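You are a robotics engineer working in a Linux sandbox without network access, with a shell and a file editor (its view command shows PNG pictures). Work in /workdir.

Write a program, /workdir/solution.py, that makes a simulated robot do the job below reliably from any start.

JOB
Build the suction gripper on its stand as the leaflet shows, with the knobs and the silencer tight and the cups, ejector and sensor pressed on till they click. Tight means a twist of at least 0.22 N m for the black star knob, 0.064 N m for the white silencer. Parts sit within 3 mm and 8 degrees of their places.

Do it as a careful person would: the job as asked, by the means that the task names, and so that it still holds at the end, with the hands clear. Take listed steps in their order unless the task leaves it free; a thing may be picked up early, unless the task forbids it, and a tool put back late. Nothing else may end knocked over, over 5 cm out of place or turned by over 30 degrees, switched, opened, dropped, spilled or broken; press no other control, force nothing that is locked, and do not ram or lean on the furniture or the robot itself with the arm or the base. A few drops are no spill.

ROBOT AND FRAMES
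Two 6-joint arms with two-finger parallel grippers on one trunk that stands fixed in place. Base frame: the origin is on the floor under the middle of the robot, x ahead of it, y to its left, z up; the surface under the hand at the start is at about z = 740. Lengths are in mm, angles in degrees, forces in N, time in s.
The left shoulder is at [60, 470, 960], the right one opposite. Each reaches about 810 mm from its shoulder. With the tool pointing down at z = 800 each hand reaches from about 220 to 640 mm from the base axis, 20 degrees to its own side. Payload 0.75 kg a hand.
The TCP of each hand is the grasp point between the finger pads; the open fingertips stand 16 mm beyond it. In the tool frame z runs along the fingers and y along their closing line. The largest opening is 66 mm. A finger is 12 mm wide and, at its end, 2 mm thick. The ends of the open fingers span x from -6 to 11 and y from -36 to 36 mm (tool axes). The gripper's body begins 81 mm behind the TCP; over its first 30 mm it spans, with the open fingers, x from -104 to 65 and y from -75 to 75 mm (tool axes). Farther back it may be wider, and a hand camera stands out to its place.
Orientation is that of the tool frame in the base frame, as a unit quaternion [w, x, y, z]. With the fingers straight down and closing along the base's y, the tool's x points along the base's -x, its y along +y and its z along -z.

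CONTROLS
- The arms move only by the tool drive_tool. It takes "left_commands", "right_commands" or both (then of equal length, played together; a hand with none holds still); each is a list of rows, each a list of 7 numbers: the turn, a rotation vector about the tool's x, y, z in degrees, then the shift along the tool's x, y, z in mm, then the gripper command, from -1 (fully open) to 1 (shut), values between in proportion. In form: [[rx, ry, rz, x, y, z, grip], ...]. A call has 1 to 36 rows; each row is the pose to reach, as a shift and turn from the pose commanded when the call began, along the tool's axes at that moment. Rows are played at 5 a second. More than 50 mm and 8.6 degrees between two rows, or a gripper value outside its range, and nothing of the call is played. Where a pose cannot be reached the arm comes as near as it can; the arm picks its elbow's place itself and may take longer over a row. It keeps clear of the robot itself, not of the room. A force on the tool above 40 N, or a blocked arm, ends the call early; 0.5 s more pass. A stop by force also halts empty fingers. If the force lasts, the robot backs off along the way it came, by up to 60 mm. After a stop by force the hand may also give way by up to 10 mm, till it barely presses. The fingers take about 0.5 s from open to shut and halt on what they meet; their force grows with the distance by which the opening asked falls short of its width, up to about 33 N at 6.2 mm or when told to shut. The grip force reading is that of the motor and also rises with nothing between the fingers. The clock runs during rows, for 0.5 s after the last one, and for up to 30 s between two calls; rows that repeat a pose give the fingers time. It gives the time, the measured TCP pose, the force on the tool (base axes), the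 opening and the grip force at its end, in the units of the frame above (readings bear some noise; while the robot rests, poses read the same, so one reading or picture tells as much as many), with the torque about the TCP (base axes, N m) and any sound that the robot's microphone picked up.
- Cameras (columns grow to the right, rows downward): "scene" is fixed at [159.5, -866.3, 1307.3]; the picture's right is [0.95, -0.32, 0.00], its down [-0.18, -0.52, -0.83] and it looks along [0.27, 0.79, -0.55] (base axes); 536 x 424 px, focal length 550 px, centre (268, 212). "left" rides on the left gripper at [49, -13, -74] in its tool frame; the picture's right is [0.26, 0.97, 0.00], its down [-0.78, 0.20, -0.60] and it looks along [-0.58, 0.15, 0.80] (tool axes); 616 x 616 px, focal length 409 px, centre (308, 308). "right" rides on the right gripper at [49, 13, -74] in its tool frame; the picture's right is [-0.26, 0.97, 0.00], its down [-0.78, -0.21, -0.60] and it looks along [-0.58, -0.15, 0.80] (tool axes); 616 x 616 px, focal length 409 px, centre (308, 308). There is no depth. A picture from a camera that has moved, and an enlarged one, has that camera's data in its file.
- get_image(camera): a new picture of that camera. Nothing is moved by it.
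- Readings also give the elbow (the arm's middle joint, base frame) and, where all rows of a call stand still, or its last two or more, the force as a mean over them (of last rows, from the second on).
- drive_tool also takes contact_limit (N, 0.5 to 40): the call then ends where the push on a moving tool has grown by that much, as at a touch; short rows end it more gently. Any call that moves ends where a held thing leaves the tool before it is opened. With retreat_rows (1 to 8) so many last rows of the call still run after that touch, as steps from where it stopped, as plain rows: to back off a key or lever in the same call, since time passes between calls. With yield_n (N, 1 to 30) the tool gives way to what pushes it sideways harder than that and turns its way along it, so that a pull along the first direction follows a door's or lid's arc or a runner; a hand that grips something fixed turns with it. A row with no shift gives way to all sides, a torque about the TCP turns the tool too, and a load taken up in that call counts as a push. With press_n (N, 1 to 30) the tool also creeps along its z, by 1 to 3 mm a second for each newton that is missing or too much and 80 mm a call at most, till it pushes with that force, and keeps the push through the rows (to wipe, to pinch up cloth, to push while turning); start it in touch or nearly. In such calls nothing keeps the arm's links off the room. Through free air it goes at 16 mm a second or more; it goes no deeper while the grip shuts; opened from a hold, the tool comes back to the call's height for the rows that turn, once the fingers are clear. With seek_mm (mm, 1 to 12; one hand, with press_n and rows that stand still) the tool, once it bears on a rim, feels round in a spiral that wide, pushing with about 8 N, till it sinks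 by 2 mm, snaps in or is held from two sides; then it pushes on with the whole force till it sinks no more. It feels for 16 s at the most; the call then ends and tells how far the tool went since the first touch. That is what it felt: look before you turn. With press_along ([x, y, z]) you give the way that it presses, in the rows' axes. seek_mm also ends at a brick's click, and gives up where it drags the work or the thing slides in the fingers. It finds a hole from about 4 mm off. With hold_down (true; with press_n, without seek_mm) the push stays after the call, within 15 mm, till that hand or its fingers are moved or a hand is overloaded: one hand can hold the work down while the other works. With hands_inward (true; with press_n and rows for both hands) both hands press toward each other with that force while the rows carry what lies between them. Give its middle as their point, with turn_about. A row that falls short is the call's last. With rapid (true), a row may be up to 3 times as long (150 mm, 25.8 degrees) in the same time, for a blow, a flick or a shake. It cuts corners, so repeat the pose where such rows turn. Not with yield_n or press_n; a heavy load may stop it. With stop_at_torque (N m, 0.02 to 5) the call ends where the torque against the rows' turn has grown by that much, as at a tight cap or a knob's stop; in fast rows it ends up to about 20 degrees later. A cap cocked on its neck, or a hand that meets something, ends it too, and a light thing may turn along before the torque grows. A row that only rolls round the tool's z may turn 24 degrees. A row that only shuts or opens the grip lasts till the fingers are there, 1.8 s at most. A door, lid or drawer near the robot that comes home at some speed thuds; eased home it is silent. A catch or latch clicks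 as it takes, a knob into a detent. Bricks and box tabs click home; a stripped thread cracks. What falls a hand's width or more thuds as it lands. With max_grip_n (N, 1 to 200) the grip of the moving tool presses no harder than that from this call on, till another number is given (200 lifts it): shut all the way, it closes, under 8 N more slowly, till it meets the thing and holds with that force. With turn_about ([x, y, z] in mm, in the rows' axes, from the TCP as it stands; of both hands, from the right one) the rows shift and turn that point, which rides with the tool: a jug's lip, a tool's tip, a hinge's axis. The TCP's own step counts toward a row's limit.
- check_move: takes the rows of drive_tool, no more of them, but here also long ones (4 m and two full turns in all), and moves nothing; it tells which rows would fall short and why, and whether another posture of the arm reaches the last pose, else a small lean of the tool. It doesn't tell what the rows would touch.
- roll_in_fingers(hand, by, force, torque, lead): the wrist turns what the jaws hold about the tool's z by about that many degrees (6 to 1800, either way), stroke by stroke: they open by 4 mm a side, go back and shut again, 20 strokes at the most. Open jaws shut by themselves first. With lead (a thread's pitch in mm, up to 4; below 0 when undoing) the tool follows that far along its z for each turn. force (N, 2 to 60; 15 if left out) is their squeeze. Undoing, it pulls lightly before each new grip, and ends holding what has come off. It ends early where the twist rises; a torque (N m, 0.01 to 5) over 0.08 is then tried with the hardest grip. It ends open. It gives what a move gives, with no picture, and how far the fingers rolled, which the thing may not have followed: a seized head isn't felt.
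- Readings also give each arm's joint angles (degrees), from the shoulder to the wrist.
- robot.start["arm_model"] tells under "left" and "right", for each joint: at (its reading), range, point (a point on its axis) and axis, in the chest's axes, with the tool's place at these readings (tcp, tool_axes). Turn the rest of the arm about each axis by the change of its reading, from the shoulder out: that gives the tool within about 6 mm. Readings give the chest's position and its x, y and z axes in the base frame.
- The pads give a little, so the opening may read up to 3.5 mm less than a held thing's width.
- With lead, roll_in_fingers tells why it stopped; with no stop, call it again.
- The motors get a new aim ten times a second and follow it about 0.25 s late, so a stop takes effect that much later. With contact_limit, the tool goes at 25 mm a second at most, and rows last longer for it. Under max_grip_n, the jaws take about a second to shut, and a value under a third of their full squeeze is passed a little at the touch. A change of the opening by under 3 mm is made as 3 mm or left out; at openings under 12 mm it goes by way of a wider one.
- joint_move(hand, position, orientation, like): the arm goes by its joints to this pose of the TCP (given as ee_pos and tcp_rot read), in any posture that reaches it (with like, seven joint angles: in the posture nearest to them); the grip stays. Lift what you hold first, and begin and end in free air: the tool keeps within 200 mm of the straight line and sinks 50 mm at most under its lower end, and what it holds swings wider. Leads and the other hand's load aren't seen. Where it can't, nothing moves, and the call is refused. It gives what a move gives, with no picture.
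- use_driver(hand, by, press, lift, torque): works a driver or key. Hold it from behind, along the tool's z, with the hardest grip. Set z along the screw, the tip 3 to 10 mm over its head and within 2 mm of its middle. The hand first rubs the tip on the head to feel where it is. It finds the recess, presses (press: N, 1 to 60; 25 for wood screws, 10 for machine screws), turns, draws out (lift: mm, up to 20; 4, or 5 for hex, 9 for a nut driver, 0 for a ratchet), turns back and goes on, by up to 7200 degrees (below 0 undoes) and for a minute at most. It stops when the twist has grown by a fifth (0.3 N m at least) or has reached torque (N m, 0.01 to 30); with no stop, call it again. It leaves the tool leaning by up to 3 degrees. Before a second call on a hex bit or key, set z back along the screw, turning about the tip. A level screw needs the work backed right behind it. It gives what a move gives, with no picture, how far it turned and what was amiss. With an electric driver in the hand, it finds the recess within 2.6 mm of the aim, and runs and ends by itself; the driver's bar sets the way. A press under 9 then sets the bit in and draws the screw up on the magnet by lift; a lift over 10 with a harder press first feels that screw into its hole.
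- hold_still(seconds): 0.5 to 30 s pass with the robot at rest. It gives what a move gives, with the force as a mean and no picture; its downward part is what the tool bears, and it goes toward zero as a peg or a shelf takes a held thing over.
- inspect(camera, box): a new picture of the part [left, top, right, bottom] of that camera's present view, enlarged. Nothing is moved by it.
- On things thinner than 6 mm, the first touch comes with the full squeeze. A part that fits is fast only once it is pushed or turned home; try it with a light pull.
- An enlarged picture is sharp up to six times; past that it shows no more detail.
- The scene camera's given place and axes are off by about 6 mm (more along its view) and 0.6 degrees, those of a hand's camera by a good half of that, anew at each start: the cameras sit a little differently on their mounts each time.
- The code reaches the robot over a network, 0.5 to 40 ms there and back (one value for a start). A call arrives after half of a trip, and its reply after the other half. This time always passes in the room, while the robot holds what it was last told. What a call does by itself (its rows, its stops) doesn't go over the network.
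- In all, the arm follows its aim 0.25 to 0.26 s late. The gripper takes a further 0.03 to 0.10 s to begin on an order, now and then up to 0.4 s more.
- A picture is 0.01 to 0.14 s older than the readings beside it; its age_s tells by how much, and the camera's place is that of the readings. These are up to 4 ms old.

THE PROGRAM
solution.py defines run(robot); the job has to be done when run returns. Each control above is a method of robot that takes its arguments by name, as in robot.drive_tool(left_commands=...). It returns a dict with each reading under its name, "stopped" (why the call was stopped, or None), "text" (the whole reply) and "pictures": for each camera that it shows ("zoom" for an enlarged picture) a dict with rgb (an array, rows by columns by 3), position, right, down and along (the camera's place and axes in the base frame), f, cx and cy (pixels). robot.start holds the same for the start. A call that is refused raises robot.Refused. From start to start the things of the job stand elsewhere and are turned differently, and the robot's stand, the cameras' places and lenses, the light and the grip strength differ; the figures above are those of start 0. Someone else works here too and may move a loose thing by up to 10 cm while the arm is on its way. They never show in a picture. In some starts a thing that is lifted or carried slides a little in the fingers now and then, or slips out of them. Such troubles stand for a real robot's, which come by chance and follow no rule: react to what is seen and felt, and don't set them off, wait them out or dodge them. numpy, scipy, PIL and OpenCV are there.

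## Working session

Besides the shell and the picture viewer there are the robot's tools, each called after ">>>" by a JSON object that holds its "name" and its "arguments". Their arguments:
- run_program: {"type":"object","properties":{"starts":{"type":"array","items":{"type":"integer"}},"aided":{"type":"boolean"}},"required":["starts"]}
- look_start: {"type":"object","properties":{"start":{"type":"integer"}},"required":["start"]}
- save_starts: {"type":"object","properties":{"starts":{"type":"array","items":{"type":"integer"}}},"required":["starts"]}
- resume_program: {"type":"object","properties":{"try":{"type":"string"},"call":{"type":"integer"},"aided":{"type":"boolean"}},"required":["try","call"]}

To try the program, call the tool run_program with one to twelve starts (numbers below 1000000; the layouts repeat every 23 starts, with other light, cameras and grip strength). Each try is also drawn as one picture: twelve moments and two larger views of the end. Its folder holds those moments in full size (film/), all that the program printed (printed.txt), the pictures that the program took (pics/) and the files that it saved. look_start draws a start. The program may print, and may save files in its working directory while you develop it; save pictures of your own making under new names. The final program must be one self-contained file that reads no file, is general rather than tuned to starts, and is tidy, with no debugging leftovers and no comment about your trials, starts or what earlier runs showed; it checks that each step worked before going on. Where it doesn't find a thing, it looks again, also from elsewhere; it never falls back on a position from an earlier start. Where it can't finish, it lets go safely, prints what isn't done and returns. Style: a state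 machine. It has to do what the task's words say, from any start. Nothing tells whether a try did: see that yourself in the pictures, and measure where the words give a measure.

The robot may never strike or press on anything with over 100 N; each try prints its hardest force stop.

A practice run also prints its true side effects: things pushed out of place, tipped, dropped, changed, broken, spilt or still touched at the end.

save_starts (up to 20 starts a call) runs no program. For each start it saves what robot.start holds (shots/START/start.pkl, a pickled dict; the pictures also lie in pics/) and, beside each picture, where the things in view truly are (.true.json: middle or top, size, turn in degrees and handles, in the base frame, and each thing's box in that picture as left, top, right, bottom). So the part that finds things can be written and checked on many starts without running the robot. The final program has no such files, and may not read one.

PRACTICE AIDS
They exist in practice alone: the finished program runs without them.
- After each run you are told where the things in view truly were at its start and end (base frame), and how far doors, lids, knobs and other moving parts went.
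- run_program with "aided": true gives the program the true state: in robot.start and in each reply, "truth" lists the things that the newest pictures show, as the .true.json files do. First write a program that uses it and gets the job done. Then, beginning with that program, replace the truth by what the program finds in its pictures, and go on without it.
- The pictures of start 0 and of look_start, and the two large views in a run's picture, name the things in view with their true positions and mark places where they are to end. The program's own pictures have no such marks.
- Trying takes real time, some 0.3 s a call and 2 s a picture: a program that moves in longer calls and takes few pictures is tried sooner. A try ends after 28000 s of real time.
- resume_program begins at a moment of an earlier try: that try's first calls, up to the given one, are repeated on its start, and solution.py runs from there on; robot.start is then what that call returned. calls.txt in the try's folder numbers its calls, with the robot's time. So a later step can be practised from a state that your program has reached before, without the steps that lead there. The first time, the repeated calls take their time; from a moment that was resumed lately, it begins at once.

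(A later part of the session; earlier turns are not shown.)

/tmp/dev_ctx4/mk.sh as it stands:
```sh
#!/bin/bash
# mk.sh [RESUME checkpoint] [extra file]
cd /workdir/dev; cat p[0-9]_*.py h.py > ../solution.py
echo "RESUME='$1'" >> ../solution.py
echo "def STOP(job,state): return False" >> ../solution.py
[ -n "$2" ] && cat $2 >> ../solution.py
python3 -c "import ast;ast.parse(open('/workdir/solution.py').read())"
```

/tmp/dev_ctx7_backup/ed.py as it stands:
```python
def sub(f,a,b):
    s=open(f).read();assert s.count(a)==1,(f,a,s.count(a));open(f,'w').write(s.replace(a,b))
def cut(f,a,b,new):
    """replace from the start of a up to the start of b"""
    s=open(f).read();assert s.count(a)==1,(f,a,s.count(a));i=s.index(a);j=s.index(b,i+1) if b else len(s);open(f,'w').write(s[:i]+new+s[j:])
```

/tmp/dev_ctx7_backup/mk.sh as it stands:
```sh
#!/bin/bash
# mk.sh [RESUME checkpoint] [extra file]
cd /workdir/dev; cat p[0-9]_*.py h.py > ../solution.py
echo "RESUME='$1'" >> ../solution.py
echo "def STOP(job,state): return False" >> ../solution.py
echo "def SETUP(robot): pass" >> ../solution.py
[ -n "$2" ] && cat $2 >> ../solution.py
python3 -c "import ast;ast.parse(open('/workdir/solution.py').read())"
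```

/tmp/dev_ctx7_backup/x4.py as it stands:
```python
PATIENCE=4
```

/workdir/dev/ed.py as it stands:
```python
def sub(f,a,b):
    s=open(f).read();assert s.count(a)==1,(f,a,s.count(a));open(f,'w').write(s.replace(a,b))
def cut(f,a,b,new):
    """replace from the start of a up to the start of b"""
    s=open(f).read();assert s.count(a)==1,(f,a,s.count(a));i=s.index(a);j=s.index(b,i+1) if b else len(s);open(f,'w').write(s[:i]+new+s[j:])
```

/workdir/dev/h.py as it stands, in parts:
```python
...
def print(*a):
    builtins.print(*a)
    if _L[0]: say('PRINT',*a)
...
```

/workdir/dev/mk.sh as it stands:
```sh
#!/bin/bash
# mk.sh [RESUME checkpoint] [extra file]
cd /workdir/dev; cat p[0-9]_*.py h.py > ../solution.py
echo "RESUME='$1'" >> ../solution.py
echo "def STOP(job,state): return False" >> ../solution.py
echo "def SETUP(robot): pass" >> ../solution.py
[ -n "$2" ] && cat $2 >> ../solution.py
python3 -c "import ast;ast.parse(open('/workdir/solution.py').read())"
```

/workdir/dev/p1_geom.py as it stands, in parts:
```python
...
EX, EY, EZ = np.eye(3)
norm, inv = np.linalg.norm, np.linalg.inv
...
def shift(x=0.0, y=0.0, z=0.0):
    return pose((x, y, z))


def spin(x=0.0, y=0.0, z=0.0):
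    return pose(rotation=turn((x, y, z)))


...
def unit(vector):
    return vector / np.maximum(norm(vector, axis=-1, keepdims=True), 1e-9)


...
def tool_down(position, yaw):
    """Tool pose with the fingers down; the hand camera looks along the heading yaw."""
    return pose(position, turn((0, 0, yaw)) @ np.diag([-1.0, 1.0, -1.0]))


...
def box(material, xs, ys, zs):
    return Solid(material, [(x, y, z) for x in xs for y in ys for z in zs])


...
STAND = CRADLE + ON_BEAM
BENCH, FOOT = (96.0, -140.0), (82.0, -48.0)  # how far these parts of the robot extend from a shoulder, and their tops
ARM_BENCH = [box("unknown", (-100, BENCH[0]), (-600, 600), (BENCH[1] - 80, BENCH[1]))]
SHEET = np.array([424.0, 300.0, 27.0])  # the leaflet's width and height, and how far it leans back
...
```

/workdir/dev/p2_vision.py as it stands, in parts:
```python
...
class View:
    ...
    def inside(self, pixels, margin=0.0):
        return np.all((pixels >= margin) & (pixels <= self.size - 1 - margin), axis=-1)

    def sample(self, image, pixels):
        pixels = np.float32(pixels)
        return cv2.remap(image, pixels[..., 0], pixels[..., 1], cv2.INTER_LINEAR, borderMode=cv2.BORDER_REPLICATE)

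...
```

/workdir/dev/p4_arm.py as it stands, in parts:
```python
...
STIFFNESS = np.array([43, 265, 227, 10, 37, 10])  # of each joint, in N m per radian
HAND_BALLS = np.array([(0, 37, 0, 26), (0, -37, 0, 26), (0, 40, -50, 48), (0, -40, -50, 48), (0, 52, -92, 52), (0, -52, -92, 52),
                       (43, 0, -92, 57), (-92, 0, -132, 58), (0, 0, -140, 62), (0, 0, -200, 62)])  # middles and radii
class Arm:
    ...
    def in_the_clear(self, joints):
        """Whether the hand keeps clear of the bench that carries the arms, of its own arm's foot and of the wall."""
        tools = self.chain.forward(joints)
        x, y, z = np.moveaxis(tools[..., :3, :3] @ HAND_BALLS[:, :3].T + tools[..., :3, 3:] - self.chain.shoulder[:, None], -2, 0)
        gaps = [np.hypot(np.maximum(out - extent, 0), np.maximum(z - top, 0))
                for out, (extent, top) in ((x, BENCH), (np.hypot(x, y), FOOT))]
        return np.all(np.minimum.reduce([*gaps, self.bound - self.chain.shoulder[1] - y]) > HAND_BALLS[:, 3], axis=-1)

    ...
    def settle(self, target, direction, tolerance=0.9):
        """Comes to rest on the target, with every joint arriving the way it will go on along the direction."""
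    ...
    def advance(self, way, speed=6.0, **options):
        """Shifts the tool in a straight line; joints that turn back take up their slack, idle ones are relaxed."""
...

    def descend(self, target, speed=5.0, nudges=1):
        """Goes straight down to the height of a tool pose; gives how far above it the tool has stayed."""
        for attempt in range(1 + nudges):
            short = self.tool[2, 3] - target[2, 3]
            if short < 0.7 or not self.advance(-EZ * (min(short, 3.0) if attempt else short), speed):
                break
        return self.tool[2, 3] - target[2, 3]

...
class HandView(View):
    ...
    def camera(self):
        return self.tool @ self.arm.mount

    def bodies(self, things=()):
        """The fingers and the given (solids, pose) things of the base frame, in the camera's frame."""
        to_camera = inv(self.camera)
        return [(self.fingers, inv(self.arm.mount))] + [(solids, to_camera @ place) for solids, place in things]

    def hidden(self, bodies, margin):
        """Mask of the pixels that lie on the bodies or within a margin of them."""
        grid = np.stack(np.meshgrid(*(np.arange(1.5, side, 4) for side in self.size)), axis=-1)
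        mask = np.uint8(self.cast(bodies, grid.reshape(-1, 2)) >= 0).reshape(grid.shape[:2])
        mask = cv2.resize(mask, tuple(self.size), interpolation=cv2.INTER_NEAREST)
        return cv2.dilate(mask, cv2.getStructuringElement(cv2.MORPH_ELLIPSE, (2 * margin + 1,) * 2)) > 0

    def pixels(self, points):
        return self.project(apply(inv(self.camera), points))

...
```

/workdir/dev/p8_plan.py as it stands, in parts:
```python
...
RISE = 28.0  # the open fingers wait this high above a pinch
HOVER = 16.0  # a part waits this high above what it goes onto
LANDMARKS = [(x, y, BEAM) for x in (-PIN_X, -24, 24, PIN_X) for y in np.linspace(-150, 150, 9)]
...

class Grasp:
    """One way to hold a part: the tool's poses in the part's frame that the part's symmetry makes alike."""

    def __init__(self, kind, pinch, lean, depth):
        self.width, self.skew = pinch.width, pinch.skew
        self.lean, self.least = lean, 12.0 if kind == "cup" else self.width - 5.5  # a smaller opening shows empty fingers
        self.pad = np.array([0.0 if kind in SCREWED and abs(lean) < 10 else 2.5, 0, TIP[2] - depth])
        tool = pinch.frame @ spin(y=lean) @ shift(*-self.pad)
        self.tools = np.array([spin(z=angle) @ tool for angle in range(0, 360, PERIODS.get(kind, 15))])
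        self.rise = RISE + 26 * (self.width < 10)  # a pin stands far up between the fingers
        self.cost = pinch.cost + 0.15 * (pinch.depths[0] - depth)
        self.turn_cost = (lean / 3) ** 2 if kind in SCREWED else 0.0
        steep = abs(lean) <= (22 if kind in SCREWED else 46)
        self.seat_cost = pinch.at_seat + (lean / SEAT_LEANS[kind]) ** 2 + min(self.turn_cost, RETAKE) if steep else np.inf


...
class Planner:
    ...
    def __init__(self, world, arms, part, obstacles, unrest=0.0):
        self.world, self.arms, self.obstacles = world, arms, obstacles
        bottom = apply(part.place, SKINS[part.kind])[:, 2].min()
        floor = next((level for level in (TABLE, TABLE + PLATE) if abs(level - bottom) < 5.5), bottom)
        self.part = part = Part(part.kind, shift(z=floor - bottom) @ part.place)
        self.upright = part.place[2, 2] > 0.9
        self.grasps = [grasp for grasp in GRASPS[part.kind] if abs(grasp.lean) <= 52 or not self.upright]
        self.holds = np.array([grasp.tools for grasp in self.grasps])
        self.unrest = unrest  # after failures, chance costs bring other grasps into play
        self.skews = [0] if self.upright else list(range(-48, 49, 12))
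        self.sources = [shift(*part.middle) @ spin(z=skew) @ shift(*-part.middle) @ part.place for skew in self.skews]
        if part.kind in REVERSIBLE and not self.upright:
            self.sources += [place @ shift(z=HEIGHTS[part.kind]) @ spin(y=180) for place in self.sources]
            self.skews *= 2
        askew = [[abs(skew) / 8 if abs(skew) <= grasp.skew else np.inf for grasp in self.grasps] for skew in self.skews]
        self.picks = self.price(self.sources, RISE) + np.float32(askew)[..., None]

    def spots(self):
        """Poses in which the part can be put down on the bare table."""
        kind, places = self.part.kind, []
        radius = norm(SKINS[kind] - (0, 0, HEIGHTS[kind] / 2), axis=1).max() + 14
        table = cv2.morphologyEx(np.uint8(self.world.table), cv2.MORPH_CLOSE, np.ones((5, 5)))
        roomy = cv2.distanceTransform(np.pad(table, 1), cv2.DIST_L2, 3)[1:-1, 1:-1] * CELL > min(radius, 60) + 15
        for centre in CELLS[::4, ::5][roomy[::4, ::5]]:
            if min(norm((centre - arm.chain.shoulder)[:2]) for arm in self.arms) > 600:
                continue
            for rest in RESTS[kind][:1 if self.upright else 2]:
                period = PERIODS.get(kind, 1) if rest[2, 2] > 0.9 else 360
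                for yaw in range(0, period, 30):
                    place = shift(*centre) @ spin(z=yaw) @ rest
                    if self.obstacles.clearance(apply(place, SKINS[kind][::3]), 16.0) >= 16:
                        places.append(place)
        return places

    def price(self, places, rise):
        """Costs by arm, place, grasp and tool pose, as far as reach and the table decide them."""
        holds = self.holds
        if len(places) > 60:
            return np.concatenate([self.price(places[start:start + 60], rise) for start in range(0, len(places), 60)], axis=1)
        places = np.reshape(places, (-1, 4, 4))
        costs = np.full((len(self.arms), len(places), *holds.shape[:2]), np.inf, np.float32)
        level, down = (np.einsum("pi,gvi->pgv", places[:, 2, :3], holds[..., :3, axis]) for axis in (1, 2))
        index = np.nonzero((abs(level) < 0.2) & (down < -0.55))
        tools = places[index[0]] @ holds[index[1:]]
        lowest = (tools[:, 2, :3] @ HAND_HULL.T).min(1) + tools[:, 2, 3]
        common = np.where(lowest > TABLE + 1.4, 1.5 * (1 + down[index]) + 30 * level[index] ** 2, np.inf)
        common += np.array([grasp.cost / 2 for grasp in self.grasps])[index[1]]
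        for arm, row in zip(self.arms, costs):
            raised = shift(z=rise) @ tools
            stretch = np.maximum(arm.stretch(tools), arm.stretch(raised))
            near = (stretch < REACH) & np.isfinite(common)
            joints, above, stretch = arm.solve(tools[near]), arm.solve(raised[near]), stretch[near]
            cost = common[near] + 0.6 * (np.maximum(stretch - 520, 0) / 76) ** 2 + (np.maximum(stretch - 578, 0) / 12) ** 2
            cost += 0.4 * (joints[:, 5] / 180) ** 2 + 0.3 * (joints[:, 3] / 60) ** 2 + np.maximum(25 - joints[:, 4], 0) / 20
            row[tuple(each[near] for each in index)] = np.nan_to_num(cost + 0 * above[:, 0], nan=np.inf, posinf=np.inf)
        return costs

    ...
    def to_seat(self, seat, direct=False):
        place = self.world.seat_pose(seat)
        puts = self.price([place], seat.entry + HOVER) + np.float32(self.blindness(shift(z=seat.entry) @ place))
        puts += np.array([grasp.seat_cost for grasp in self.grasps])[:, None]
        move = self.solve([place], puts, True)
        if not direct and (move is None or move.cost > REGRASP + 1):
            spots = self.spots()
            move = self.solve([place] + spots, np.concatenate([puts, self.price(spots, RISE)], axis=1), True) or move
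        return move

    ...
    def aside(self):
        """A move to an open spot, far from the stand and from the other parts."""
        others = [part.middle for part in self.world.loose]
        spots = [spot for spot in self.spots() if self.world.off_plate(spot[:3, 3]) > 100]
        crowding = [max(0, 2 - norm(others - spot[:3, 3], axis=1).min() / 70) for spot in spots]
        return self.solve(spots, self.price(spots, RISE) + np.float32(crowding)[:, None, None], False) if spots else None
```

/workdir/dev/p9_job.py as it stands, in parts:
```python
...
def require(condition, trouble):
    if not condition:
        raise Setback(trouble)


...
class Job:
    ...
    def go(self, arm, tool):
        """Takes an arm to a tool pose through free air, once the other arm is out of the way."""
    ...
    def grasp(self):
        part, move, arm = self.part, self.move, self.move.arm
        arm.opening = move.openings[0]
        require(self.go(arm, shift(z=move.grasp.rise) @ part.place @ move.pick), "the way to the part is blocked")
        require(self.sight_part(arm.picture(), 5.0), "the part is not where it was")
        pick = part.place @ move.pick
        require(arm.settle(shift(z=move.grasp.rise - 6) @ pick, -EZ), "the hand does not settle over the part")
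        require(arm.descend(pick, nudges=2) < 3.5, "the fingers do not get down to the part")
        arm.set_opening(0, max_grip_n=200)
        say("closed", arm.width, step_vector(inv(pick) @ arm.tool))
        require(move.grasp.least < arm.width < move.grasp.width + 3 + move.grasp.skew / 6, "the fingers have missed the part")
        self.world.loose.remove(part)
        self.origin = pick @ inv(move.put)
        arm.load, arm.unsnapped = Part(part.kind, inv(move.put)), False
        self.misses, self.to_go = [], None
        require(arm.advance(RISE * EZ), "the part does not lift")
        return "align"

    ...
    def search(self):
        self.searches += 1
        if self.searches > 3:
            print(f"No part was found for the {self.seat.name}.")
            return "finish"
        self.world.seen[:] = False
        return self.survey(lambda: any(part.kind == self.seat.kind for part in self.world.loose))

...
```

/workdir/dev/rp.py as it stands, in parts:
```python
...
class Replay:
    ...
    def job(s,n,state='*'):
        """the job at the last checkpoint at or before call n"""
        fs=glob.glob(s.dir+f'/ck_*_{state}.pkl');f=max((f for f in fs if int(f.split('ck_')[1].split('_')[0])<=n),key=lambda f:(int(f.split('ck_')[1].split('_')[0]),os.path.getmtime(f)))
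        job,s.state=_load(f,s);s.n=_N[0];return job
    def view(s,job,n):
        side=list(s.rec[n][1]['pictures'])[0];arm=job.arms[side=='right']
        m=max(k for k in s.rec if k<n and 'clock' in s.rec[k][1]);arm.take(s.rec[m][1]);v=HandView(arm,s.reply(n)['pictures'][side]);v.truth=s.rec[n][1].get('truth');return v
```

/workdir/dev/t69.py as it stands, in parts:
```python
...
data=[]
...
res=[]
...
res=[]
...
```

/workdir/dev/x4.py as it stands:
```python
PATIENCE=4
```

View /workdir/m.png

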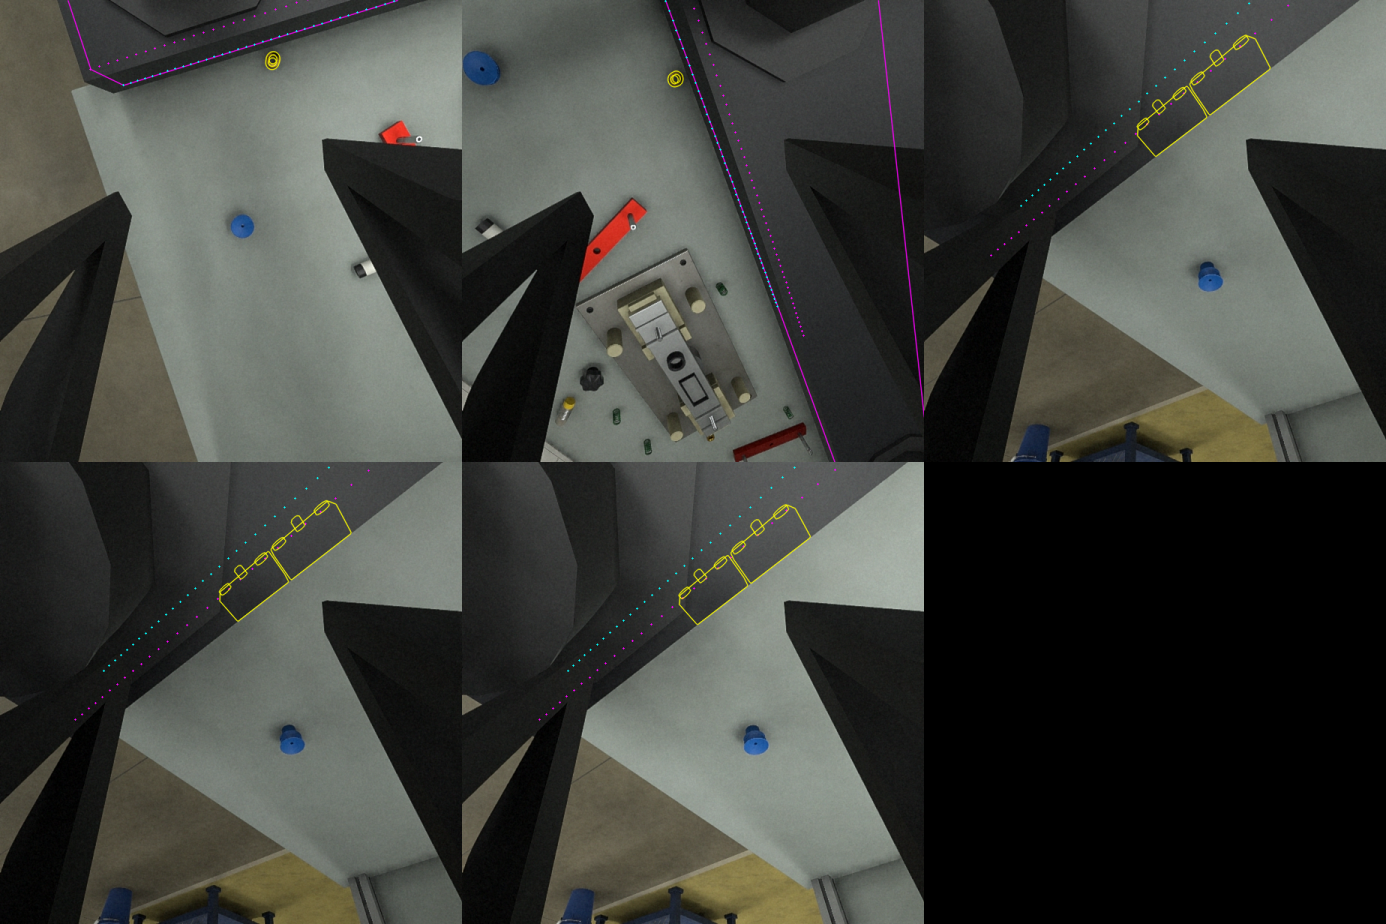

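```bash
cd /workdir/dev; cat > t71.py <<'E'
from rp import *
import dv
dv.say=dv.note=lambda *a:None
for run in ('040_start9','040_start4','040_start2'):
  R=Replay(run);job=R.job(60);w=job.world
  for n in [n for n in sorted(R.rec) if R.rec[n][0]=='get_image' and (n<45 or run[-1]=='9' and n>715)]:
    v=R.view(job,n);xs=np.arange(130,230,0.5);out=[]
    for y in range(-560,561,40):
        P=np.array([(x,y,740) for x in xs]);px=v.pixels(P)
        if not v.inside(px,3).all() or v.sample(np.uint8(v.hidden(v.bodies(),10)),px).any(): continue
        l=np.log(v.sample(v.light,px)+10);d=l[4:]-l[:-4]
        if d.max()>0.4: out.append(xs[d.argmax()+2])
    if len(out)>2: print(run[-1],n,v.arm.side[0],v.camera[:3,3].round(),np.round(np.median(out),1),len(out),np.round(np.std(out),1))
E
python3 t71.py
```

```text
9 33 r [ 273. -457. 1151.] 163.0 4 0.4
9 37 r [ 275. -411. 1149.] 164.0 9 0.9
9 40 l [ 280.  456. 1156.] 170.5 3 0.2
9 44 l [ 269.  415. 1158.] 171.5 4 30.3
9 721 r [ 104. -377. 1025.] 205.2 6 0.5
9 725 r [ 258. -385. 1131.] 164.5 3 0.2
9 729 r [ 102. -377. 1026.] 206.5 6 0.5
9 737 r [ 102. -379. 1026.] 206.0 6 0.5
4 35 r [ 123. -259. 1145.] 179.5 3 0.2
4 37 r [ 273. -459. 1158.] 154.5 3 0.5
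4 40 l [ 276.  460. 1154.] 166.2 4 0.2
4 44 l [ 289.  456. 1145.] 164.0 7 12.1
2 6 l [ 419.   93. 1054.] 146.5 9 0.8
2 29 r [ 417. -100. 1039.] 142.0 11 24.9
2 35 r [ 255. -419. 1146.] 194.8 10 2.3
2 42 l [ 272.  460. 1153.] 162.0 5 12.8
```

```bash
cd /workdir/dev; python3 - <<'E'
from ed import *
sub('p1_geom.py','ARM_BENCH = [box("unknown", (-100, BENCH[0]), (-600, 600), (BENCH[1] - 80, BENCH[1]))]','ARM_BENCH = [box("unknown", (-100, 102), (-610, 610), (-220, -100))]  # as it shows, from midway between the shoulders')
E
python3 t70.py; ls ../runs/040_start9 | grep "choose" | sort -t_ -k2 -n | tr '\n' ' '; grep -n "^choose\|PRINT" ../runs/040_start9/log.txt | tail -22
```

```text
(np.int64(38), np.float32(7.237669), False, [23.0, 30.0])
(np.int64(38), np.float32(5.85752), False, [30.0, 30.0])
33 [421.34  64.38] [('collar', [180.0, -414.0, 746.0], 558, 0.77, np.float32(1.0), np.float32(0.68))]
37 [304.51 159.6 ] [('collar', [180.0, -414.0, 746.0], 471, 0.9, np.float32(1.0), np.float32(0.66))]
721 [395.19 102.14] []
723 [365.79 220.23] []
725 [384.68 105.92] [('collar', [180.0, -414.0, 746.0], 443, 0.91, np.float32(1.0), np.float32(0.67))]
729 [400.98 105.27] []
731 [371.88 221.84] []
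733 [366.6  118.95] [('collar', [180.0, -414.0, 746.0], 477, 0.79, np.float32(1.0), np.float32(0.61))]
737 [405.21 104.8 ] []
739 [370.62 215.34] []
741 [385.81 100.21] [('collar', [181.0, -414.0, 746.0], 511, 0.69, np.float32(1.0), np.float32(0.58))]
ck_44_choose.pkl ck_69_choose.pkl ck_92_choose.pkl ck_197_choose.pkl ck_315_choose.pkl ck_361_choose.pkl ck_419_choose.pkl ck_551_choose.pkl ck_576_choose.pkl ck_599_choose.pkl ck_625_choose.pkl ck_646_choose.pkl ck_670_choose.pkl ck_694_choose.pkl ck_716_choose.pkl ck_723_choose.pkl ck_725_choose.pkl ck_731_choose.pkl ck_733_choose.pkl ck_739_choose.pkl ck_741_choose.pkl 686:choose sensor @361
805:choose ejector @419
1045:choose silencer @551
1111:choose left near spring @576
1175:choose left far spring @599
1250:choose right near spring @625
1312:choose right far spring @646
1377:choose left far collar @670
1449:choose right far collar @694
1512:choose left near collar @716
1514:      PRINT right near collar, approach: no grasp is within reach
1524:choose right near collar @723
1528:choose right near collar @725
1530:      PRINT right near collar, approach: no grasp is within reach
1539:choose right near collar @731
1543:choose right near collar @733
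1545:      PRINT right near collar, approach: no grasp is within reach
1554:choose right near collar @739
1558:choose right near collar @741
1560:      PRINT right near collar, approach: no grasp is within reach
1568:      PRINT Not done: right near collar, left far cup, left near cup, right far cup, right near cup.
1569:      PRINT done 745 14 cpu 120 MB 355
```

```bash
cd /workdir/dev; ./mk.sh /workdir/runs/040_start9/ck_716_choose.pkl x4.py
```

```text
(no output)
```

>>> {"name": "resume_program", "arguments": {"try": "040_start9", "call": 716, "aided": true}}

```text
start 9: the program ran to its end; ended at 1522 s after 63 calls; force stops 0; side effects: none; picture: runs/042_start9/film.png
truly, at the start (base frame, mm): green spring middle [484.0, 128.0, 751.0], turned -178.0 degrees; red cross arm middle [278.0, 315.0, 769.0], turned 76.0 degrees; red cross arm middle [372.0, -262.0, 769.0], turned 111.0 degrees; green spring middle [239.0, -110.0, 751.0], turned -141.0 degrees; brass collar middle [477.0, 244.0, 746.0], turned 43.0 degrees; brass collar middle [379.0, 196.0, 746.0], turned 49.0 degrees; brass collar middle [519.0, -215.0, 746.0], turned 126.0 degrees; green spring middle [492.0, 23.0, 751.0], turned -173.0 degrees; blue suction cup middle [441.0, 328.0, 754.0], turned 117.0 degrees; blue suction cup middle [524.0, 201.0, 754.0], turned -49.0 degrees; black star knob middle [482.0, -77.0, 753.0], turned -130.0 degrees; blue suction cup middle [548.0, -278.0, 754.0], turned 22.0 degrees; blue suction cup middle [369.0, -492.0, 754.0], turned 75.0 degrees; grey vacuum ejector middle [529.0, 351.0, 751.0], turned 162.0 degrees; black star knob middle [618.0, -261.0, 753.0], turned 76.0 degrees; white silencer middle [466.0, -341.0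, 749.0], turned 104.0 degrees
truly, at the end (base frame, mm): green spring middle [415.0, 89.0, 813.0], turned 138.0 degrees; red cross arm middle [350.0, 89.0, 819.0], turned 90.0 degrees; red cross arm middle [350.0, -131.0, 819.0], turned 90.0 degrees; green spring middle [283.0, 90.0, 813.0], turned -172.0 degrees; green spring middle [285.0, -130.0, 813.0], turned -40.0 degrees; brass collar middle [416.0, 89.0, 830.0], turned 24.0 degrees; brass collar middle [284.0, 90.0, 830.0], turned 33.0 degrees; brass collar middle [416.0, -132.0, 830.0], turned 156.0 degrees; green spring middle [417.0, -131.0, 813.0], turned -157.0 degrees; blue suction cup middle [441.0, 328.0, 754.0], turned 117.0 degrees; blue suction cup middle [524.0, 201.0, 754.0], turned -49.0 degrees; black star knob middle [350.0, -131.0, 815.0], turned -159.0 degrees; blue suction cup middle [548.0, -278.0, 754.0], turned 22.0 degrees; blue suction cup middle [369.0, -492.0, 754.0], turned 75.0 degrees; grey vacuum ejector middle [350.0, 7.0, 808.0], turned -90.0 degrees; black star knob middle [350.0, 89.0, 815.0], turned 99.0 degrees
right near collar, grasp: the hand does not settle over the part
right near collar, grasp: the hand does not settle over the part
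right near collar, grasp: the hand does not settle over the part
right near collar, grasp: the hand does not settle over the part
Not done: right near collar, left far cup, left near cup, right far cup, right near cup.
done 779 14 cpu 16 MB 213
```

```bash
cd /workdir; head -42 runs/042_start9/log.txt | cut -c1-260
```

```text
choose left near collar @716
approach right near collar @716
  717 1399s drive l left_co=28 p[286.2, 477.2, 1077.5] F[5.02, 0.02, 3.3] M[-0.02, 0.13, -0.08] w23.9 g0.1  
  718 1404s drive r right_c=25 p[257.9, -386.5, 831.1] F[1.63, -0.32, 2.97] M[0.01, -0.07, 0.06] w65.5 g0.1  
  719 pic r
      part sup 0.94 n 33 err 0.31 sd [0.4, 0.4, 7.77, 0.58, 0.34, 1.25]
      moved [ 0.   0.  -0.5 -0.1 -0.  -0.1]
grasp right near collar @719
      move right lean 38 w 16 [30.0, 30.0] pad [ 2.5  0.  13. ] cost 3.94 seated False at [ 180.1 -414.2  745.6]
  720 1410s drive r right_c=27 p[204.2, -404.8, 833.7] F[1.1, 1.0, 3.6] M[-0.03, 0.1, -0.01] w29.6 g0.1  right hand out of reach, approached as far as the arm can: row 18 (row 18: the arm would meet the robot's body; short by 12.0 mm and 0.0 degrees)
  721 pic r
      part sup 0.65 n 20 err 0.35 sd [0.4, 0.4, 8.45, 0.34, 0.36, 1.45]
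      moved [ 0.   0.   0.4  0.2  0.3 -0.1]
  722 1411s drive r right_c=10 p[199.4, -408.1, 816.8] F[0.8, 1.1, 3.0] M[-0.04, 0.08, -0.07] w29.6 g0.1  right hand out of reach, approached as far as the arm can: row 2 (row 2: the arm would meet the robot's body; short by 14.0 mm and 0.0 degrees)
  723 1412s drive r right_c=9 p[199.3, -408.5, 816.7] F[1.2, 1.7, 3.1] M[-0.05, 0.09, 0.06] w29.6 g0.1  right hand out of reach, approached as far as the arm can: row 1 (row 1: the arm would meet the robot's body; short by 11.0 mm and 1.0 degrees)
  724 1412s drive r right_c=8 p[199.2, -408.5, 816.7] F[1.1, 1.4, 3.5] M[-0.01, 0.1, 0.03] w29.6 g0.0  right hand out of reach, approached as far as the arm can: row 1 (row 1: the arm would meet the robot's body; short by 15.0 mm and 2.0 degrees)
  725 1413s drive r right_c=8 p[199.1, -408.6, 816.6] F[1.1, 0.7, 1.8] M[-0.06, 0.07, 0.01] w29.6 g0.1  right hand out of reach, approached as far as the arm can: row 1 (row 1: the arm would meet the robot's body; short by 15.0 mm and 2.0 degrees)
  726 1414s drive r right_c=8 p[199.0, -408.6, 816.6] F[0.4, 1.0, 2.4] M[-0.07, 0.07, 0.01] w29.6 g0.0  right hand out of reach, approached as far as the arm can: row 1 (row 1: the arm would meet the robot's body; short by 14.0 mm and 2.0 degrees)
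  727 1414s drive r right_c=8 p[198.9, -408.7, 816.7] F[0.7, 1.3, 2.1] M[-0.08, 0.12, 0.0] w29.6 g0.0  right hand out of reach, approached as far as the arm can: row 1 (row 1: the arm would meet the robot's body; short by 15.0 mm and 2.0 degrees)
      PRINT right near collar, grasp: the hand does not settle over the part
recover right near collar @727
  728 1415s drive r right_c=2 p[198.5, -409.0, 816.2] F[2.9, 1.54, 0.43] M[-0.04, 0.07, -0.07] w41.6 g0.1  
  729 1418s drive r right_c=8 p[196.4, -410.2, 847.3] F[-0.61, -0.29, -5.38] M[0.13, -0.14, 0.04] w41.6 g0.0  
look_round right near collar @729
  730 1423s drive r right_c=25 p[140.7, -410.3, 972.7] F[3.72, 0.18, 2.6] M[0.08, -0.04, 0.08] w65.5 g0.1  
  731 pic r
  732 1430s drive r right_c=29 p[188.8, -453.9, 952.6] F[-1.1, 2.04, 0.91] M[-0.08, -0.04, -0.07] w65.5 g0.2  
  733 pic r
choose right near collar @733
approach right near collar @733
  734 1438s drive r right_c=26 p[264.2, -410.6, 825.9] F[-5.43, -1.81, 2.44] M[0.03, 0.15, 0.13] w65.5 g0.0  
  735 pic r
      part sup 0.94 n 33 err 0.36 sd [0.39, 0.4, 7.6, 0.73, 0.21, 1.27]
      moved [-0.   0.   1.1 -0.1 -0.  -0.2]
grasp right near collar @735
      move right lean 42 w 16 [30.0, 30.0] pad [ 2.5  0.  13. ] cost 4.50 seated False at [ 179.8 -414.   745.4]
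  736 1444s drive r right_c=27 p[198.1, -412.5, 804.0] F[1.3, 0.8, 3.5] M[-0.1, 0.13, -0.07] w29.6 g0.0  right hand out of reach, approached as far as the arm can: row 20 (row 20: the arm would meet the robot's body; short by 13.0 mm and 0.0 degrees)
  737 pic r
      part sup 0.81 n 30 err 0.36 sd [0.4, 0.4, 7.46, 0.33, 0.22, 1.23]
      moved [ 0.  -0.  -0.3  0.5 -0.1  0. ]
  738 1445s drive r right_c=8 p[196.8, -412.8, 800.4] F[1.1, 0.9, 2.3] M[-0.05, 0.12, 0.01] w29.6 g0.3  right hand out of reach, approached as far as the arm can: row 1 (row 1: the arm would meet the robot's body; short by 8.0 mm and 1.0 degrees)
  739 1445s drive r right_c=8 p[196.7, -412.8, 800.3] F[1.6, 0.7, 3.3] M[-0.07, 0.11, -0.06] w29.6 g0.1  right hand out of reach, approached as far as the arm can: row 1 (row 1: the arm would meet the robot's body; short by 11.0 mm and 1.0 degrees)
```

```bash
cd /workdir/dev; cat > t72.py <<'E'
exec(open('t69.py').read().split('Ts=np.array')[0])
for p,lean in (((196,-408,816),38),((194,-412,800),42)):
    data.append((tool_down(p,0)@spin(y=lean),True,'x'))
Ts=np.array([d[0] for d in data]);bad=np.array([d[1] for d in data])
def gap(B,bottom):
    x,y,z=np.moveaxis(Ts[...,:3,:3]@B[:,:3].T+Ts[...,:3,3:]-a.chain.shoulder[:,None],-2,0)
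    return (np.minimum.reduce([np.hypot(np.maximum(out-e,0),np.maximum(np.maximum(z-top,bottom-z),0)) for out,(e,top) in((x,BENCH),(np.hypot(x,y),FOOT))])-B[:,3])
B=HAND_BALLS.astype(float);res=[]
for bottom in (-200,-190,-185,-180,-175):
 for x0 in (-3,0,3):
  for b in (30,33,36):
   for z in (-4,0,4,8):
    for r in (36,38,40,42):
     B[:2]=[(x0,b,z,r),(x0,-b,z,r)];g=gap(B,bottom).min(1)
     res.append((round(float(np.clip(g[bad],0,None).sum())+0.3*int((~bad&(g<0)).sum()),1),int((~bad&(g<0)).sum()),bottom,x0,b,z,r,round(float(g[bad].max()),1)))
for q in sorted(res)[:8]: print(q)
E
python3 t72.py
```

```text
627 150 {'s/032_start0', 's/041_start9'}
(13.6, 44, -175, -3, 33, 0, 42, 0.4)
(14.2, 46, -175, -3, 33, 4, 42, 0.4)
(14.5, 46, -175, 0, 36, 0, 40, 0.6)
(14.7, 45, -175, -3, 36, 4, 40, 1.0)
(14.8, 48, -175, -3, 36, 0, 42, 0.4)
(14.9, 41, -175, -3, 36, 0, 40, 2.4)
(15.0, 50, -180, -3, 36, 4, 40, -0.1)
(15.1, 49, -180, -3, 33, 0, 42, 0.4)
```

```bash
cd /workdir/dev; python3 - <<'E'
from ed import *
sub('p4_arm.py','[(0, 37, 0, 26), (0, -37, 0, 26),','[(0, 36, 0, 40), (0, -36, 0, 40),')
sub('p1_geom.py','BENCH, FOOT = (96.0, -140.0), (82.0, -48.0)  # how far these parts of the robot extend from a shoulder, and their tops',
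 '# Two parts of itself that the robot keeps its hands from: how far they extend from a shoulder, their bottom and their top.\nBENCH, FOOT = (96.0, -177.0, -140.0), (82.0, -140.0, -48.0)')
sub('p4_arm.py','''        gaps = [np.hypot(np.maximum(out - extent, 0), np.maximum(z - top, 0))
                for out, (extent, top) in ((x, BENCH), (np.hypot(x, y), FOOT))]''','''        gaps = [np.hypot(np.maximum(out - extent, 0), z - np.clip(z, bottom, top))
                for out, (extent, bottom, top) in ((x, BENCH), (np.hypot(x, y), FOOT))]''')
sub('p4_arm.py','''    def descend(self, target, speed=5.0, nudges=1):
        """Goes straight down to the height of a tool pose; gives how far above it the tool has stayed."""''','''    def descend(self, target, speed=5.0, nudges=1, up=EZ):
        """Goes down in a straight line to the height of a tool pose; gives how far above it the tool has stayed."""''')
sub('p4_arm.py','self.advance(-EZ * (min(short, 3.0) if attempt else short), speed)','self.advance(-up * (min(short, 3.0) if attempt else short), speed)')
sub('p8_plan.py','''class Grasp:
''','''def upward(place):
    """The way of a hand that leaves a place, for each mm of height: straight up, but aslant from under the robot's bench."""
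    return EZ + EX * np.clip((OPEN_TABLE - place[0, 3]) / RISE, 0, 1.2)


class Grasp:
''')
sub('p8_plan.py','HOVER = 16.0','OPEN_TABLE = 215.0  # from this far ahead of the robot on, a hand can come straight down\nHOVER = 16.0')
sub('p8_plan.py','self.picks = self.price(self.sources, RISE) +','self.picks = self.price(self.sources, RISE * upward(part.place)) +')
sub('p8_plan.py','''    def price(self, places, rise):''','''    def price(self, places, rise=RISE * EZ):''')
sub('p8_plan.py','raised = shift(z=rise) @ tools','raised = shift(*rise) @ tools')
sub('p8_plan.py','self.price([place], seat.entry + HOVER)','self.price([place], (seat.entry + HOVER) * EZ)')
sub('p8_plan.py','self.price(spots, RISE)], axis=1)','self.price(spots)], axis=1)')
sub('p8_plan.py','self.price(spots, RISE) + np','self.price(spots) + np')
sub('p8_plan.py','            if min(norm((centre - arm.chain.shoulder)[:2]) for arm in self.arms) > 600:','            if centre[0] < OPEN_TABLE or min(norm((centre - arm.chain.shoulder)[:2]) for arm in self.arms) > 600:')
sub('p9_job.py','''        arm.opening = move.openings[0]
        require(self.go(arm, shift(z=move.grasp.rise) @ part.place @ move.pick), "the way to the part is blocked")''','''        arm.opening, up = move.openings[0], upward(part.place)
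        require(self.go(arm, shift(*move.grasp.rise * up) @ part.place @ move.pick), "the way to the part is blocked")''')
sub('p9_job.py','''        require(arm.settle(shift(z=move.grasp.rise - 6) @ pick, -EZ), "the hand does not settle over the part")
        require(arm.descend(pick, nudges=2) < 3.5,''','''        require(arm.settle(shift(*(move.grasp.rise - 6) * up) @ pick, -unit(up)), "the hand does not settle over the part")
        require(arm.descend(pick, nudges=2, up=up) < 3.5,''')
sub('p9_job.py','require(arm.advance(RISE * EZ), "the part does not lift")','require(arm.advance(RISE * up), "the part does not lift")')
E
grep -n "^EX\|EX," p1_geom.py | head -3; python3 t70.py | head -2;  ./mk.sh /workdir/runs/040_start9/ck_716_choose.pkl x4.py
```

```text
20:EX, EY, EZ = np.eye(3)
(np.int64(38), np.float32(7.222687), False, [23.0, 30.0])
(np.int64(38), np.float32(5.856474), False, [30.0, 30.0])
```

>>> {"name": "resume_program", "arguments": {"try": "040_start9", "call": 716, "aided": true}}

```text
start 9: the program ran to its end; ended at 1751 s after 182 calls; force stops 0; side effects: none; picture: runs/043_start9/film.png
truly, at the start (base frame, mm): green spring middle [484.0, 128.0, 751.0], turned -178.0 degrees; red cross arm middle [278.0, 315.0, 769.0], turned 76.0 degrees; red cross arm middle [372.0, -262.0, 769.0], turned 111.0 degrees; green spring middle [239.0, -110.0, 751.0], turned -141.0 degrees; brass collar middle [477.0, 244.0, 746.0], turned 43.0 degrees; brass collar middle [379.0, 196.0, 746.0], turned 49.0 degrees; brass collar middle [519.0, -215.0, 746.0], turned 126.0 degrees; green spring middle [492.0, 23.0, 751.0], turned -173.0 degrees; blue suction cup middle [441.0, 328.0, 754.0], turned 117.0 degrees; blue suction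 cup middle [524.0, 201.0, 754.0], turned -49.0 degrees; black star knob middle [482.0, -77.0, 753.0], turned -130.0 degrees; blue suction cup middle [548.0, -278.0, 754.0], turned 22.0 degrees; blue suction cup middle [369.0, -492.0, 754.0], turned 75.0 degrees; grey vacuum ejector middle [529.0, 351.0, 751.0], turned 162.0 degrees; black star knob middle [618.0, -261.0, 753.0], turned 76.0 degrees; white silencer middle [466.0, -341.0, 749.0], turned 104.0 degrees
truly, at the end (base frame, mm): green spring middle [415.0, 89.0, 813.0], turned 138.0 degrees; red cross arm middle [350.0, 89.0, 819.0], turned 90.0 degrees; red cross arm middle [350.0, -131.0, 819.0], turned 90.0 degrees; green spring middle [283.0, 90.0, 813.0], turned -172.0 degrees; green spring middle [285.0, -130.0, 813.0], turned -39.0 degrees; brass collar middle [416.0, 90.0, 830.0], turned 24.0 degrees; brass collar middle [416.0, -131.0, 830.0], turned 156.0 degrees; green spring middle [417.0, -131.0, 813.0], turned -157.0 degrees; blue suction cup middle [284.0, 90.0, 851.0], turned 70.0 degrees; blue suction cup middle [416.0, 89.0, 851.0], turned -83.0 degrees; black star knob middle [350.0, -131.0, 815.0], turned -159.0 degrees; blue suction cup middle [416.0, -131.0, 851.0], turned 47.0 degrees; blue suction cup middle [284.0, -131.0, 851.0], turned 135.0 degrees; grey vacuum ejector middle [350.0, 7.0, 808.0], turned -90.0 degrees; black star knob middle [349.0, 89.0, 815.0], turned 99.0 degrees; white silencer middle [350.0, 7.0, 833.0], turned -17.0 degrees
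The suction gripper is built.
done 898 19 cpu 22 MB 210
```

```bash
cd /workdir; head -62 runs/043_start9/log.txt | cut -c1-220
```

```text
choose left near collar @716
approach right near collar @716
  717 1399s drive l left_co=28 p[287.3, 476.7, 1077.6] F[5.47, -1.37, 2.88] M[0.11, -0.09, -0.04] w23.9 g0.2  
  718 1404s drive r right_c=25 p[257.5, -386.0, 830.8] F[1.88, -0.09, 2.77] M[0.0, 0.08, 0.08] w65.5 g0.1  
  719 pic r
      part sup 0.97 n 34 err 0.38 sd [0.4, 0.4, 7.91, 0.58, 0.34, 1.26]
      moved [ 0.   0.   0.3 -0.1 -0.  -0.2]
grasp right near collar @719
      move right lean 38 w 16 [30.0, 30.0] pad [ 2.5  0.  13. ] cost 3.94 seated False at [ 180.  -414.1  745.4]
  720 1408s drive r right_c=10 p[227.0, -410.5, 779.1] F[-0.52, 0.77, 2.83] M[0.09, -0.13, -0.07] w29.6 g0.1  
  721 pic r
      part sup 0.90 n 43 err 0.33 sd [0.39, 0.4, 5.96, 0.36, 0.17, 0.86]
      moved [-0.  -0.  -1.4 -0.1 -0.1  0.3]
  722 1410s drive r right_c=9 p[222.9, -407.9, 774.1] F[2.19, -0.36, 3.04] M[0.02, 0.15, 0.13] w29.6 g0.1  
  723 1413s drive r right_c=9 p[221.5, -408.3, 774.1] F[1.89, -0.36, 3.07] M[0.02, 0.13, 0.15] w29.6 g0.0  
  724 1415s drive r right_c=10 p[193.4, -408.9, 751.7] F[1.6, -0.6, 2.55] M[0.03, -0.14, 0.12] w29.6 g0.1  
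  725 1416s drive r right_c=2 max_gri=200 p[193.3, -408.8, 751.7] F[0.46, -0.55, 2.82] M[0.0, 0.0, 0.04] w14.8 g32.9  
      closed 14.80 [ 0.1  0.1 -0.   1.   0.6  0.5]
  726 1419s drive r right_c=10 p[230.4, -408.0, 779.9] F[-1.89, 0.41, -5.19] M[0.02, -0.13, -0.12] w14.8 g33.0  
align right near collar @726
  727 1423s drive r right_c=19 p[387.5, -384.9, 768.4] F[-5.89, -1.2, 3.16] M[-0.09, 0.06, 0.02] w14.8 g32.9  
  728 pic r
      load sup 0.84 n 38 err 0.43 sd [0.67, 1.09, 1.35, 0.38, 0.17, 0.75]
      in hand [-0.   0.2 -0.1 -0.8 -0.1 -1.3]
      OFFSET [ 4.7 -1.5 17.1] [ 0.3  0.1 -0. ]
set_down right near collar @728
  729 1426s drive r right_c=9 p[386.2, -382.0, 765.2] F[-7.04, -2.97, 3.68] M[-0.04, 0.11, 0.12] w14.8 g32.6  
  730 1428s drive r right_c=9 p[382.5, -382.9, 761.9] F[-6.79, -2.51, 3.44] M[-0.03, 0.17, 0.12] w14.8 g32.9  
  731 1430s drive r right_c=7 p[383.5, -382.8, 752.0] F[-8.22, -2.93, 6.06] M[0.09, -0.02, 0.06] w14.8 g33.0  
  732 1431s drive r right_c=3 p[383.6, -382.8, 751.9] F[-8.24, -2.85, 10.0] M[0.05, 0.01, 0.08] w14.8 g33.1  
      down miss [0.9 0.6 0.6]
release right near collar @732
  733 1432s drive r right_c=3 p[383.6, -382.8, 752.0] F[0.9, 0.1, -0.6] M[0.03, -0.12, 0.01] w14.8 g33.0  
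  734 1433s drive r right_c=2 p[383.4, -382.9, 752.2] F[-0.29, 0.53, -0.22] M[0.0, -0.17, -0.03] w29.9 g0.0  
  735 1435s drive r right_c=7 p[380.3, -383.8, 777.8] F[6.82, 2.35, -5.42] M[0.02, -0.12, -0.11] w29.9 g0.0  
check_spot right near collar @735
  736 pic r
      part sup 0.76 n 34 err 0.35 sd [0.4, 0.4, 6.27, 0.17, 0.27, 1.06]
      moved [-0.  -0.  -0.4  0.7  0.4  0.1]
approach right near collar @736
  737 1439s drive r right_c=18 p[375.4, -383.9, 856.2] F[7.15, 2.78, -2.48] M[-0.03, 0.1, -0.11] w65.8 g0.1  
  738 pic r
      part sup 0.82 n 27 err 0.27 sd [0.4, 0.4, 7.75, 0.41, 0.19, 1.32]
      moved [-0.   0.   0.6 -0.  -0.   0.1]
grasp right near collar @738
      move right lean 0 w 16 [30.0, 24.0] pad [ 2.5  0.  11. ] cost 0.00 seated True at [ 370.5 -389.6  746.3]
  739 1443s drive r right_c=11 p[379.2, -383.2, 787.1] F[0.96, 0.94, 3.44] M[-0.04, 0.1, -0.01] w29.9 g0.0  
  740 pic r
      part sup 0.92 n 46 err 0.31 sd [0.39, 0.4, 5.69, 0.33, 0.1, 0.75]
      moved [-0.   0.  -0.8  0.1 -0.2 -0.1]
  741 1445s drive r right_c=9 p[377.7, -384.1, 778.6] F[0.3, -0.77, 2.81] M[-0.05, 0.09, -0.02] w29.9 g0.1  
  742 1448s drive r right_c=9 p[379.9, -383.6, 780.4] F[1.57, -0.66, 3.48] M[-0.06, 0.08, 0.11] w29.9 g0.1  
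  743 1450s drive r right_c=9 p[379.8, -383.6, 780.8] F[1.58, -0.71, 3.7] M[-0.06, 0.14, 0.14] w29.9 g0.1  
  744 1452s drive r right_c=9 p[377.8, -384.1, 778.1] F[0.28, -0.94, 3.02] M[0.05, -0.07, 0.01] w29.9 g0.1  
  745 1454s drive r right_c=7 p[379.2, -383.5, 760.7] F[-1.72, -0.31, 3.22] M[-0.04, 0.09, -0.01] w29.9 g0.0  
  746 1455s drive r right_c=3 p[379.7, -383.3, 758.6] F[-0.35, -0.03, 3.5] M[-0.06, 0.08, 0.0] w29.9 g0.1  
  747 1456s drive r right_c=3 p[378.8, -383.6, 756.5] F[-1.82, -0.6, 3.37] M[-0.03, 0.1, 0.02] w29.9 g0.0  
  748 1457s drive r right_c=2 max_gri=200 p[378.3, -383.7, 756.4] F[-3.12, -0.84, 2.89] M[0.0, -0.08, 0.0] w14.8 g33.2  
      closed 14.80 [0.1 0.3 0.2 0.3 0.2 1.4]
  749 1459s drive r right_c=7 p[376.2, -383.9, 783.8] F[1.99, 0.97, -5.49] M[-0.01, -0.12, 0.0] w14.8 g33.0  
align right near collar @749
  750 1466s drive r right_c=30 p[284.5, -123.7, 880.3] F[0.43, 0.74, 3.0] M[-0.1, 0.06, -0.08] w14.8 g33.3  
```

```bash
cd /workdir; cat > sm.py <<'E'
import sys,glob,re,collections
for d in sorted(glob.glob(f'/workdir/runs/{sys.argv[1]}*'),key=lambda d:int(d.split('start')[1])):
    L=open(d+'/log.txt').read().split('\n');st=collections.Counter();seat='';bites=collections.defaultdict(list);ev=[];ins=collections.Counter()
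    for l in L:
        if l and l[0]!=' ':
            s=l.split()[0];seat=' '.join(l.split()[1:-1]);st[s]+=1
            if s=='insert': ins[seat]+=1
            if s in('thumb','straddle','retake','search'): ev.append(f'{s}:{seat}{l.split()[-1]}')
        elif ' bite ' in l: bites[seat].append((int(l.split()[1]),float(l.split()[2])))
        elif 'PRINT' in l: ev.append('!'+l.split('PRINT')[1].strip()[:70])
        else:
            m=re.search(r'\b(pop|thud|crack|clatter|strip)\w*',l)
            if m: ev.append(f'{m.group(0).upper()}:{seat}@{l.split()[0]}')
            if 'out of reach' in l: ev.append(f'reach@{l.split()[0]}')
    print(d.split('/')[-1],'grasps',st['grasp'],'misses',{k:v-1 for k,v in ins.items() if v>1})
    for k,v in bites.items(): print('   ',k,v[-1][0],[t for _,t in v[-6:]])
    print('   ',' | '.join(ev))
E
python3 sm.py 040
```

```text
040_start2 grasps 25 misses {}
    right star knob 0 [0.09, 0.13, 0.09, 0.15, 0.4, 0.43]
    left star knob 0 [0.19, 0.21, 0.13, 0.24, 0.42, 0.65]
    silencer -36 [0.17, 0.12, 0.14, 0.2, 0.28, 0.32]
    !ejector, grasp: the fingers do not get down to the part | !ejector, grasp: the fingers do not get down to the part | thumb:ejector@426 | !left far collar, approach: the part is not where it was | !The suction gripper is built. | !done 892 19 cpu 137 MB 366
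040_start3 grasps 24 misses {'left far cup': 1}
    right star knob -18 [0.13, 0.12, 0.17, 0.36, 0.62, 0.61]
    left star knob -18 [0.15, 0.14, 0.22, 0.36, 0.74, 0.65]
    silencer -13 [0.1, 0.1, 0.11, 0.12, 0.22, 0.28]
    !The suction gripper is built. | !done 876 19 cpu 121 MB 357
040_start4 grasps 27 misses {}
    left star knob 0 [0.14, 0.22, 0.2, 0.2, 0.53, 0.6]
    right star knob 0 [0.17, 0.16, 0.2, 0.21, 0.45, 0.51]
    silencer -18 [0.06, 0.1, 0.06, 0.08, 0.26, 0.34]
    reach@755 | reach@757 | reach@758 | reach@759 | reach@760 | reach@762 | !right far collar, grasp: the hand does not settle over the part | reach@772 | reach@774 | reach@775 | reach@778 | !right far collar, grasp: the hand does not settle over the part | reach@789 | reach@792 | reach@794 | reach@795 | !The suction gripper is built. | !done 933 19 cpu 134 MB 355
040_start5 grasps 25 misses {}
    left star knob 0 [0.2, 0.18, 0.22, 0.22, 0.44, 0.8]
    right star knob 0 [0.1, 0.08, 0.1, 0.2, 0.4, 0.67]
    silencer -36 [0.15, 0.15, 0.16, 0.21, 0.35, 0.31]
    !right near cup, grasp: the part is not where it was | !The suction gripper is built. | !done 849 19 cpu 114 MB 355
040_start6 grasps 25 misses {'sensor': 1, 'ejector': 1}
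    left star knob 0 [0.14, 0.16, 0.14, 0.23, 0.42, 0.47]
    right star knob -18 [0.1, 0.16, 0.2, 0.34, 0.54, 0.74]
    silencer -18 [0.07, 0.12, 0.15, 0.17, 0.24, 0.3]
    thumb:ejector@493 | !The suction gripper is built. | !done 919 19 cpu 146 MB 356
040_start7 grasps 25 misses {}
    left star knob -18 [0.13, 0.07, 0.16, 0.39, 0.61, 0.6]
    right star knob 0 [0.08, 0.13, 0.13, 0.21, 0.46, 0.64]
    silencer -18 [0.12, 0.13, 0.09, 0.18, 0.25, 0.3]
    retake:silencer@486 | !right far spring, grasp: the part is not where it was | thumb:right near cup@804 | !The suction gripper is built. | !done 875 19 cpu 140 MB 354
040_start8 grasps 27 misses {}
    left star knob 0 [0.08, 0.08, 0.05, 0.2, 0.46, 0.61]
    right star knob -18 [0.18, 0.16, 0.2, 0.37, 0.59, 0.51]
    silencer -18 [0.07, 0.15, 0.05, 0.16, 0.27, 0.29]
    !left star knob, grasp: the part is not where it was | !The suction gripper is built. | !done 880 19 cpu 134 MB 354
040_start9 grasps 17 misses {}
    right star knob -18 [0.12, 0.08, 0.14, 0.34, 0.59, 0.51]
    left star knob 0 [0.14, 0.15, 0.11, 0.19, 0.44, 0.65]
    silencer -108 [0.1, 0.16, 0.12, 0.18, 0.25, 0.23]
    retake:left star knob@223 | thumb:ejector@403 | !right near collar, approach: no grasp is within reach | search:right near collar@723 | !right near collar, approach: no grasp is within reach | search:right near collar@731 | !right near collar, approach: no grasp is within reach | search:right near collar@739 | !right near collar, approach: no grasp is within reach | !Not done: right near collar, left far cup, left near cup, right far cu | !done 745 14 cpu 120 MB 355
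```

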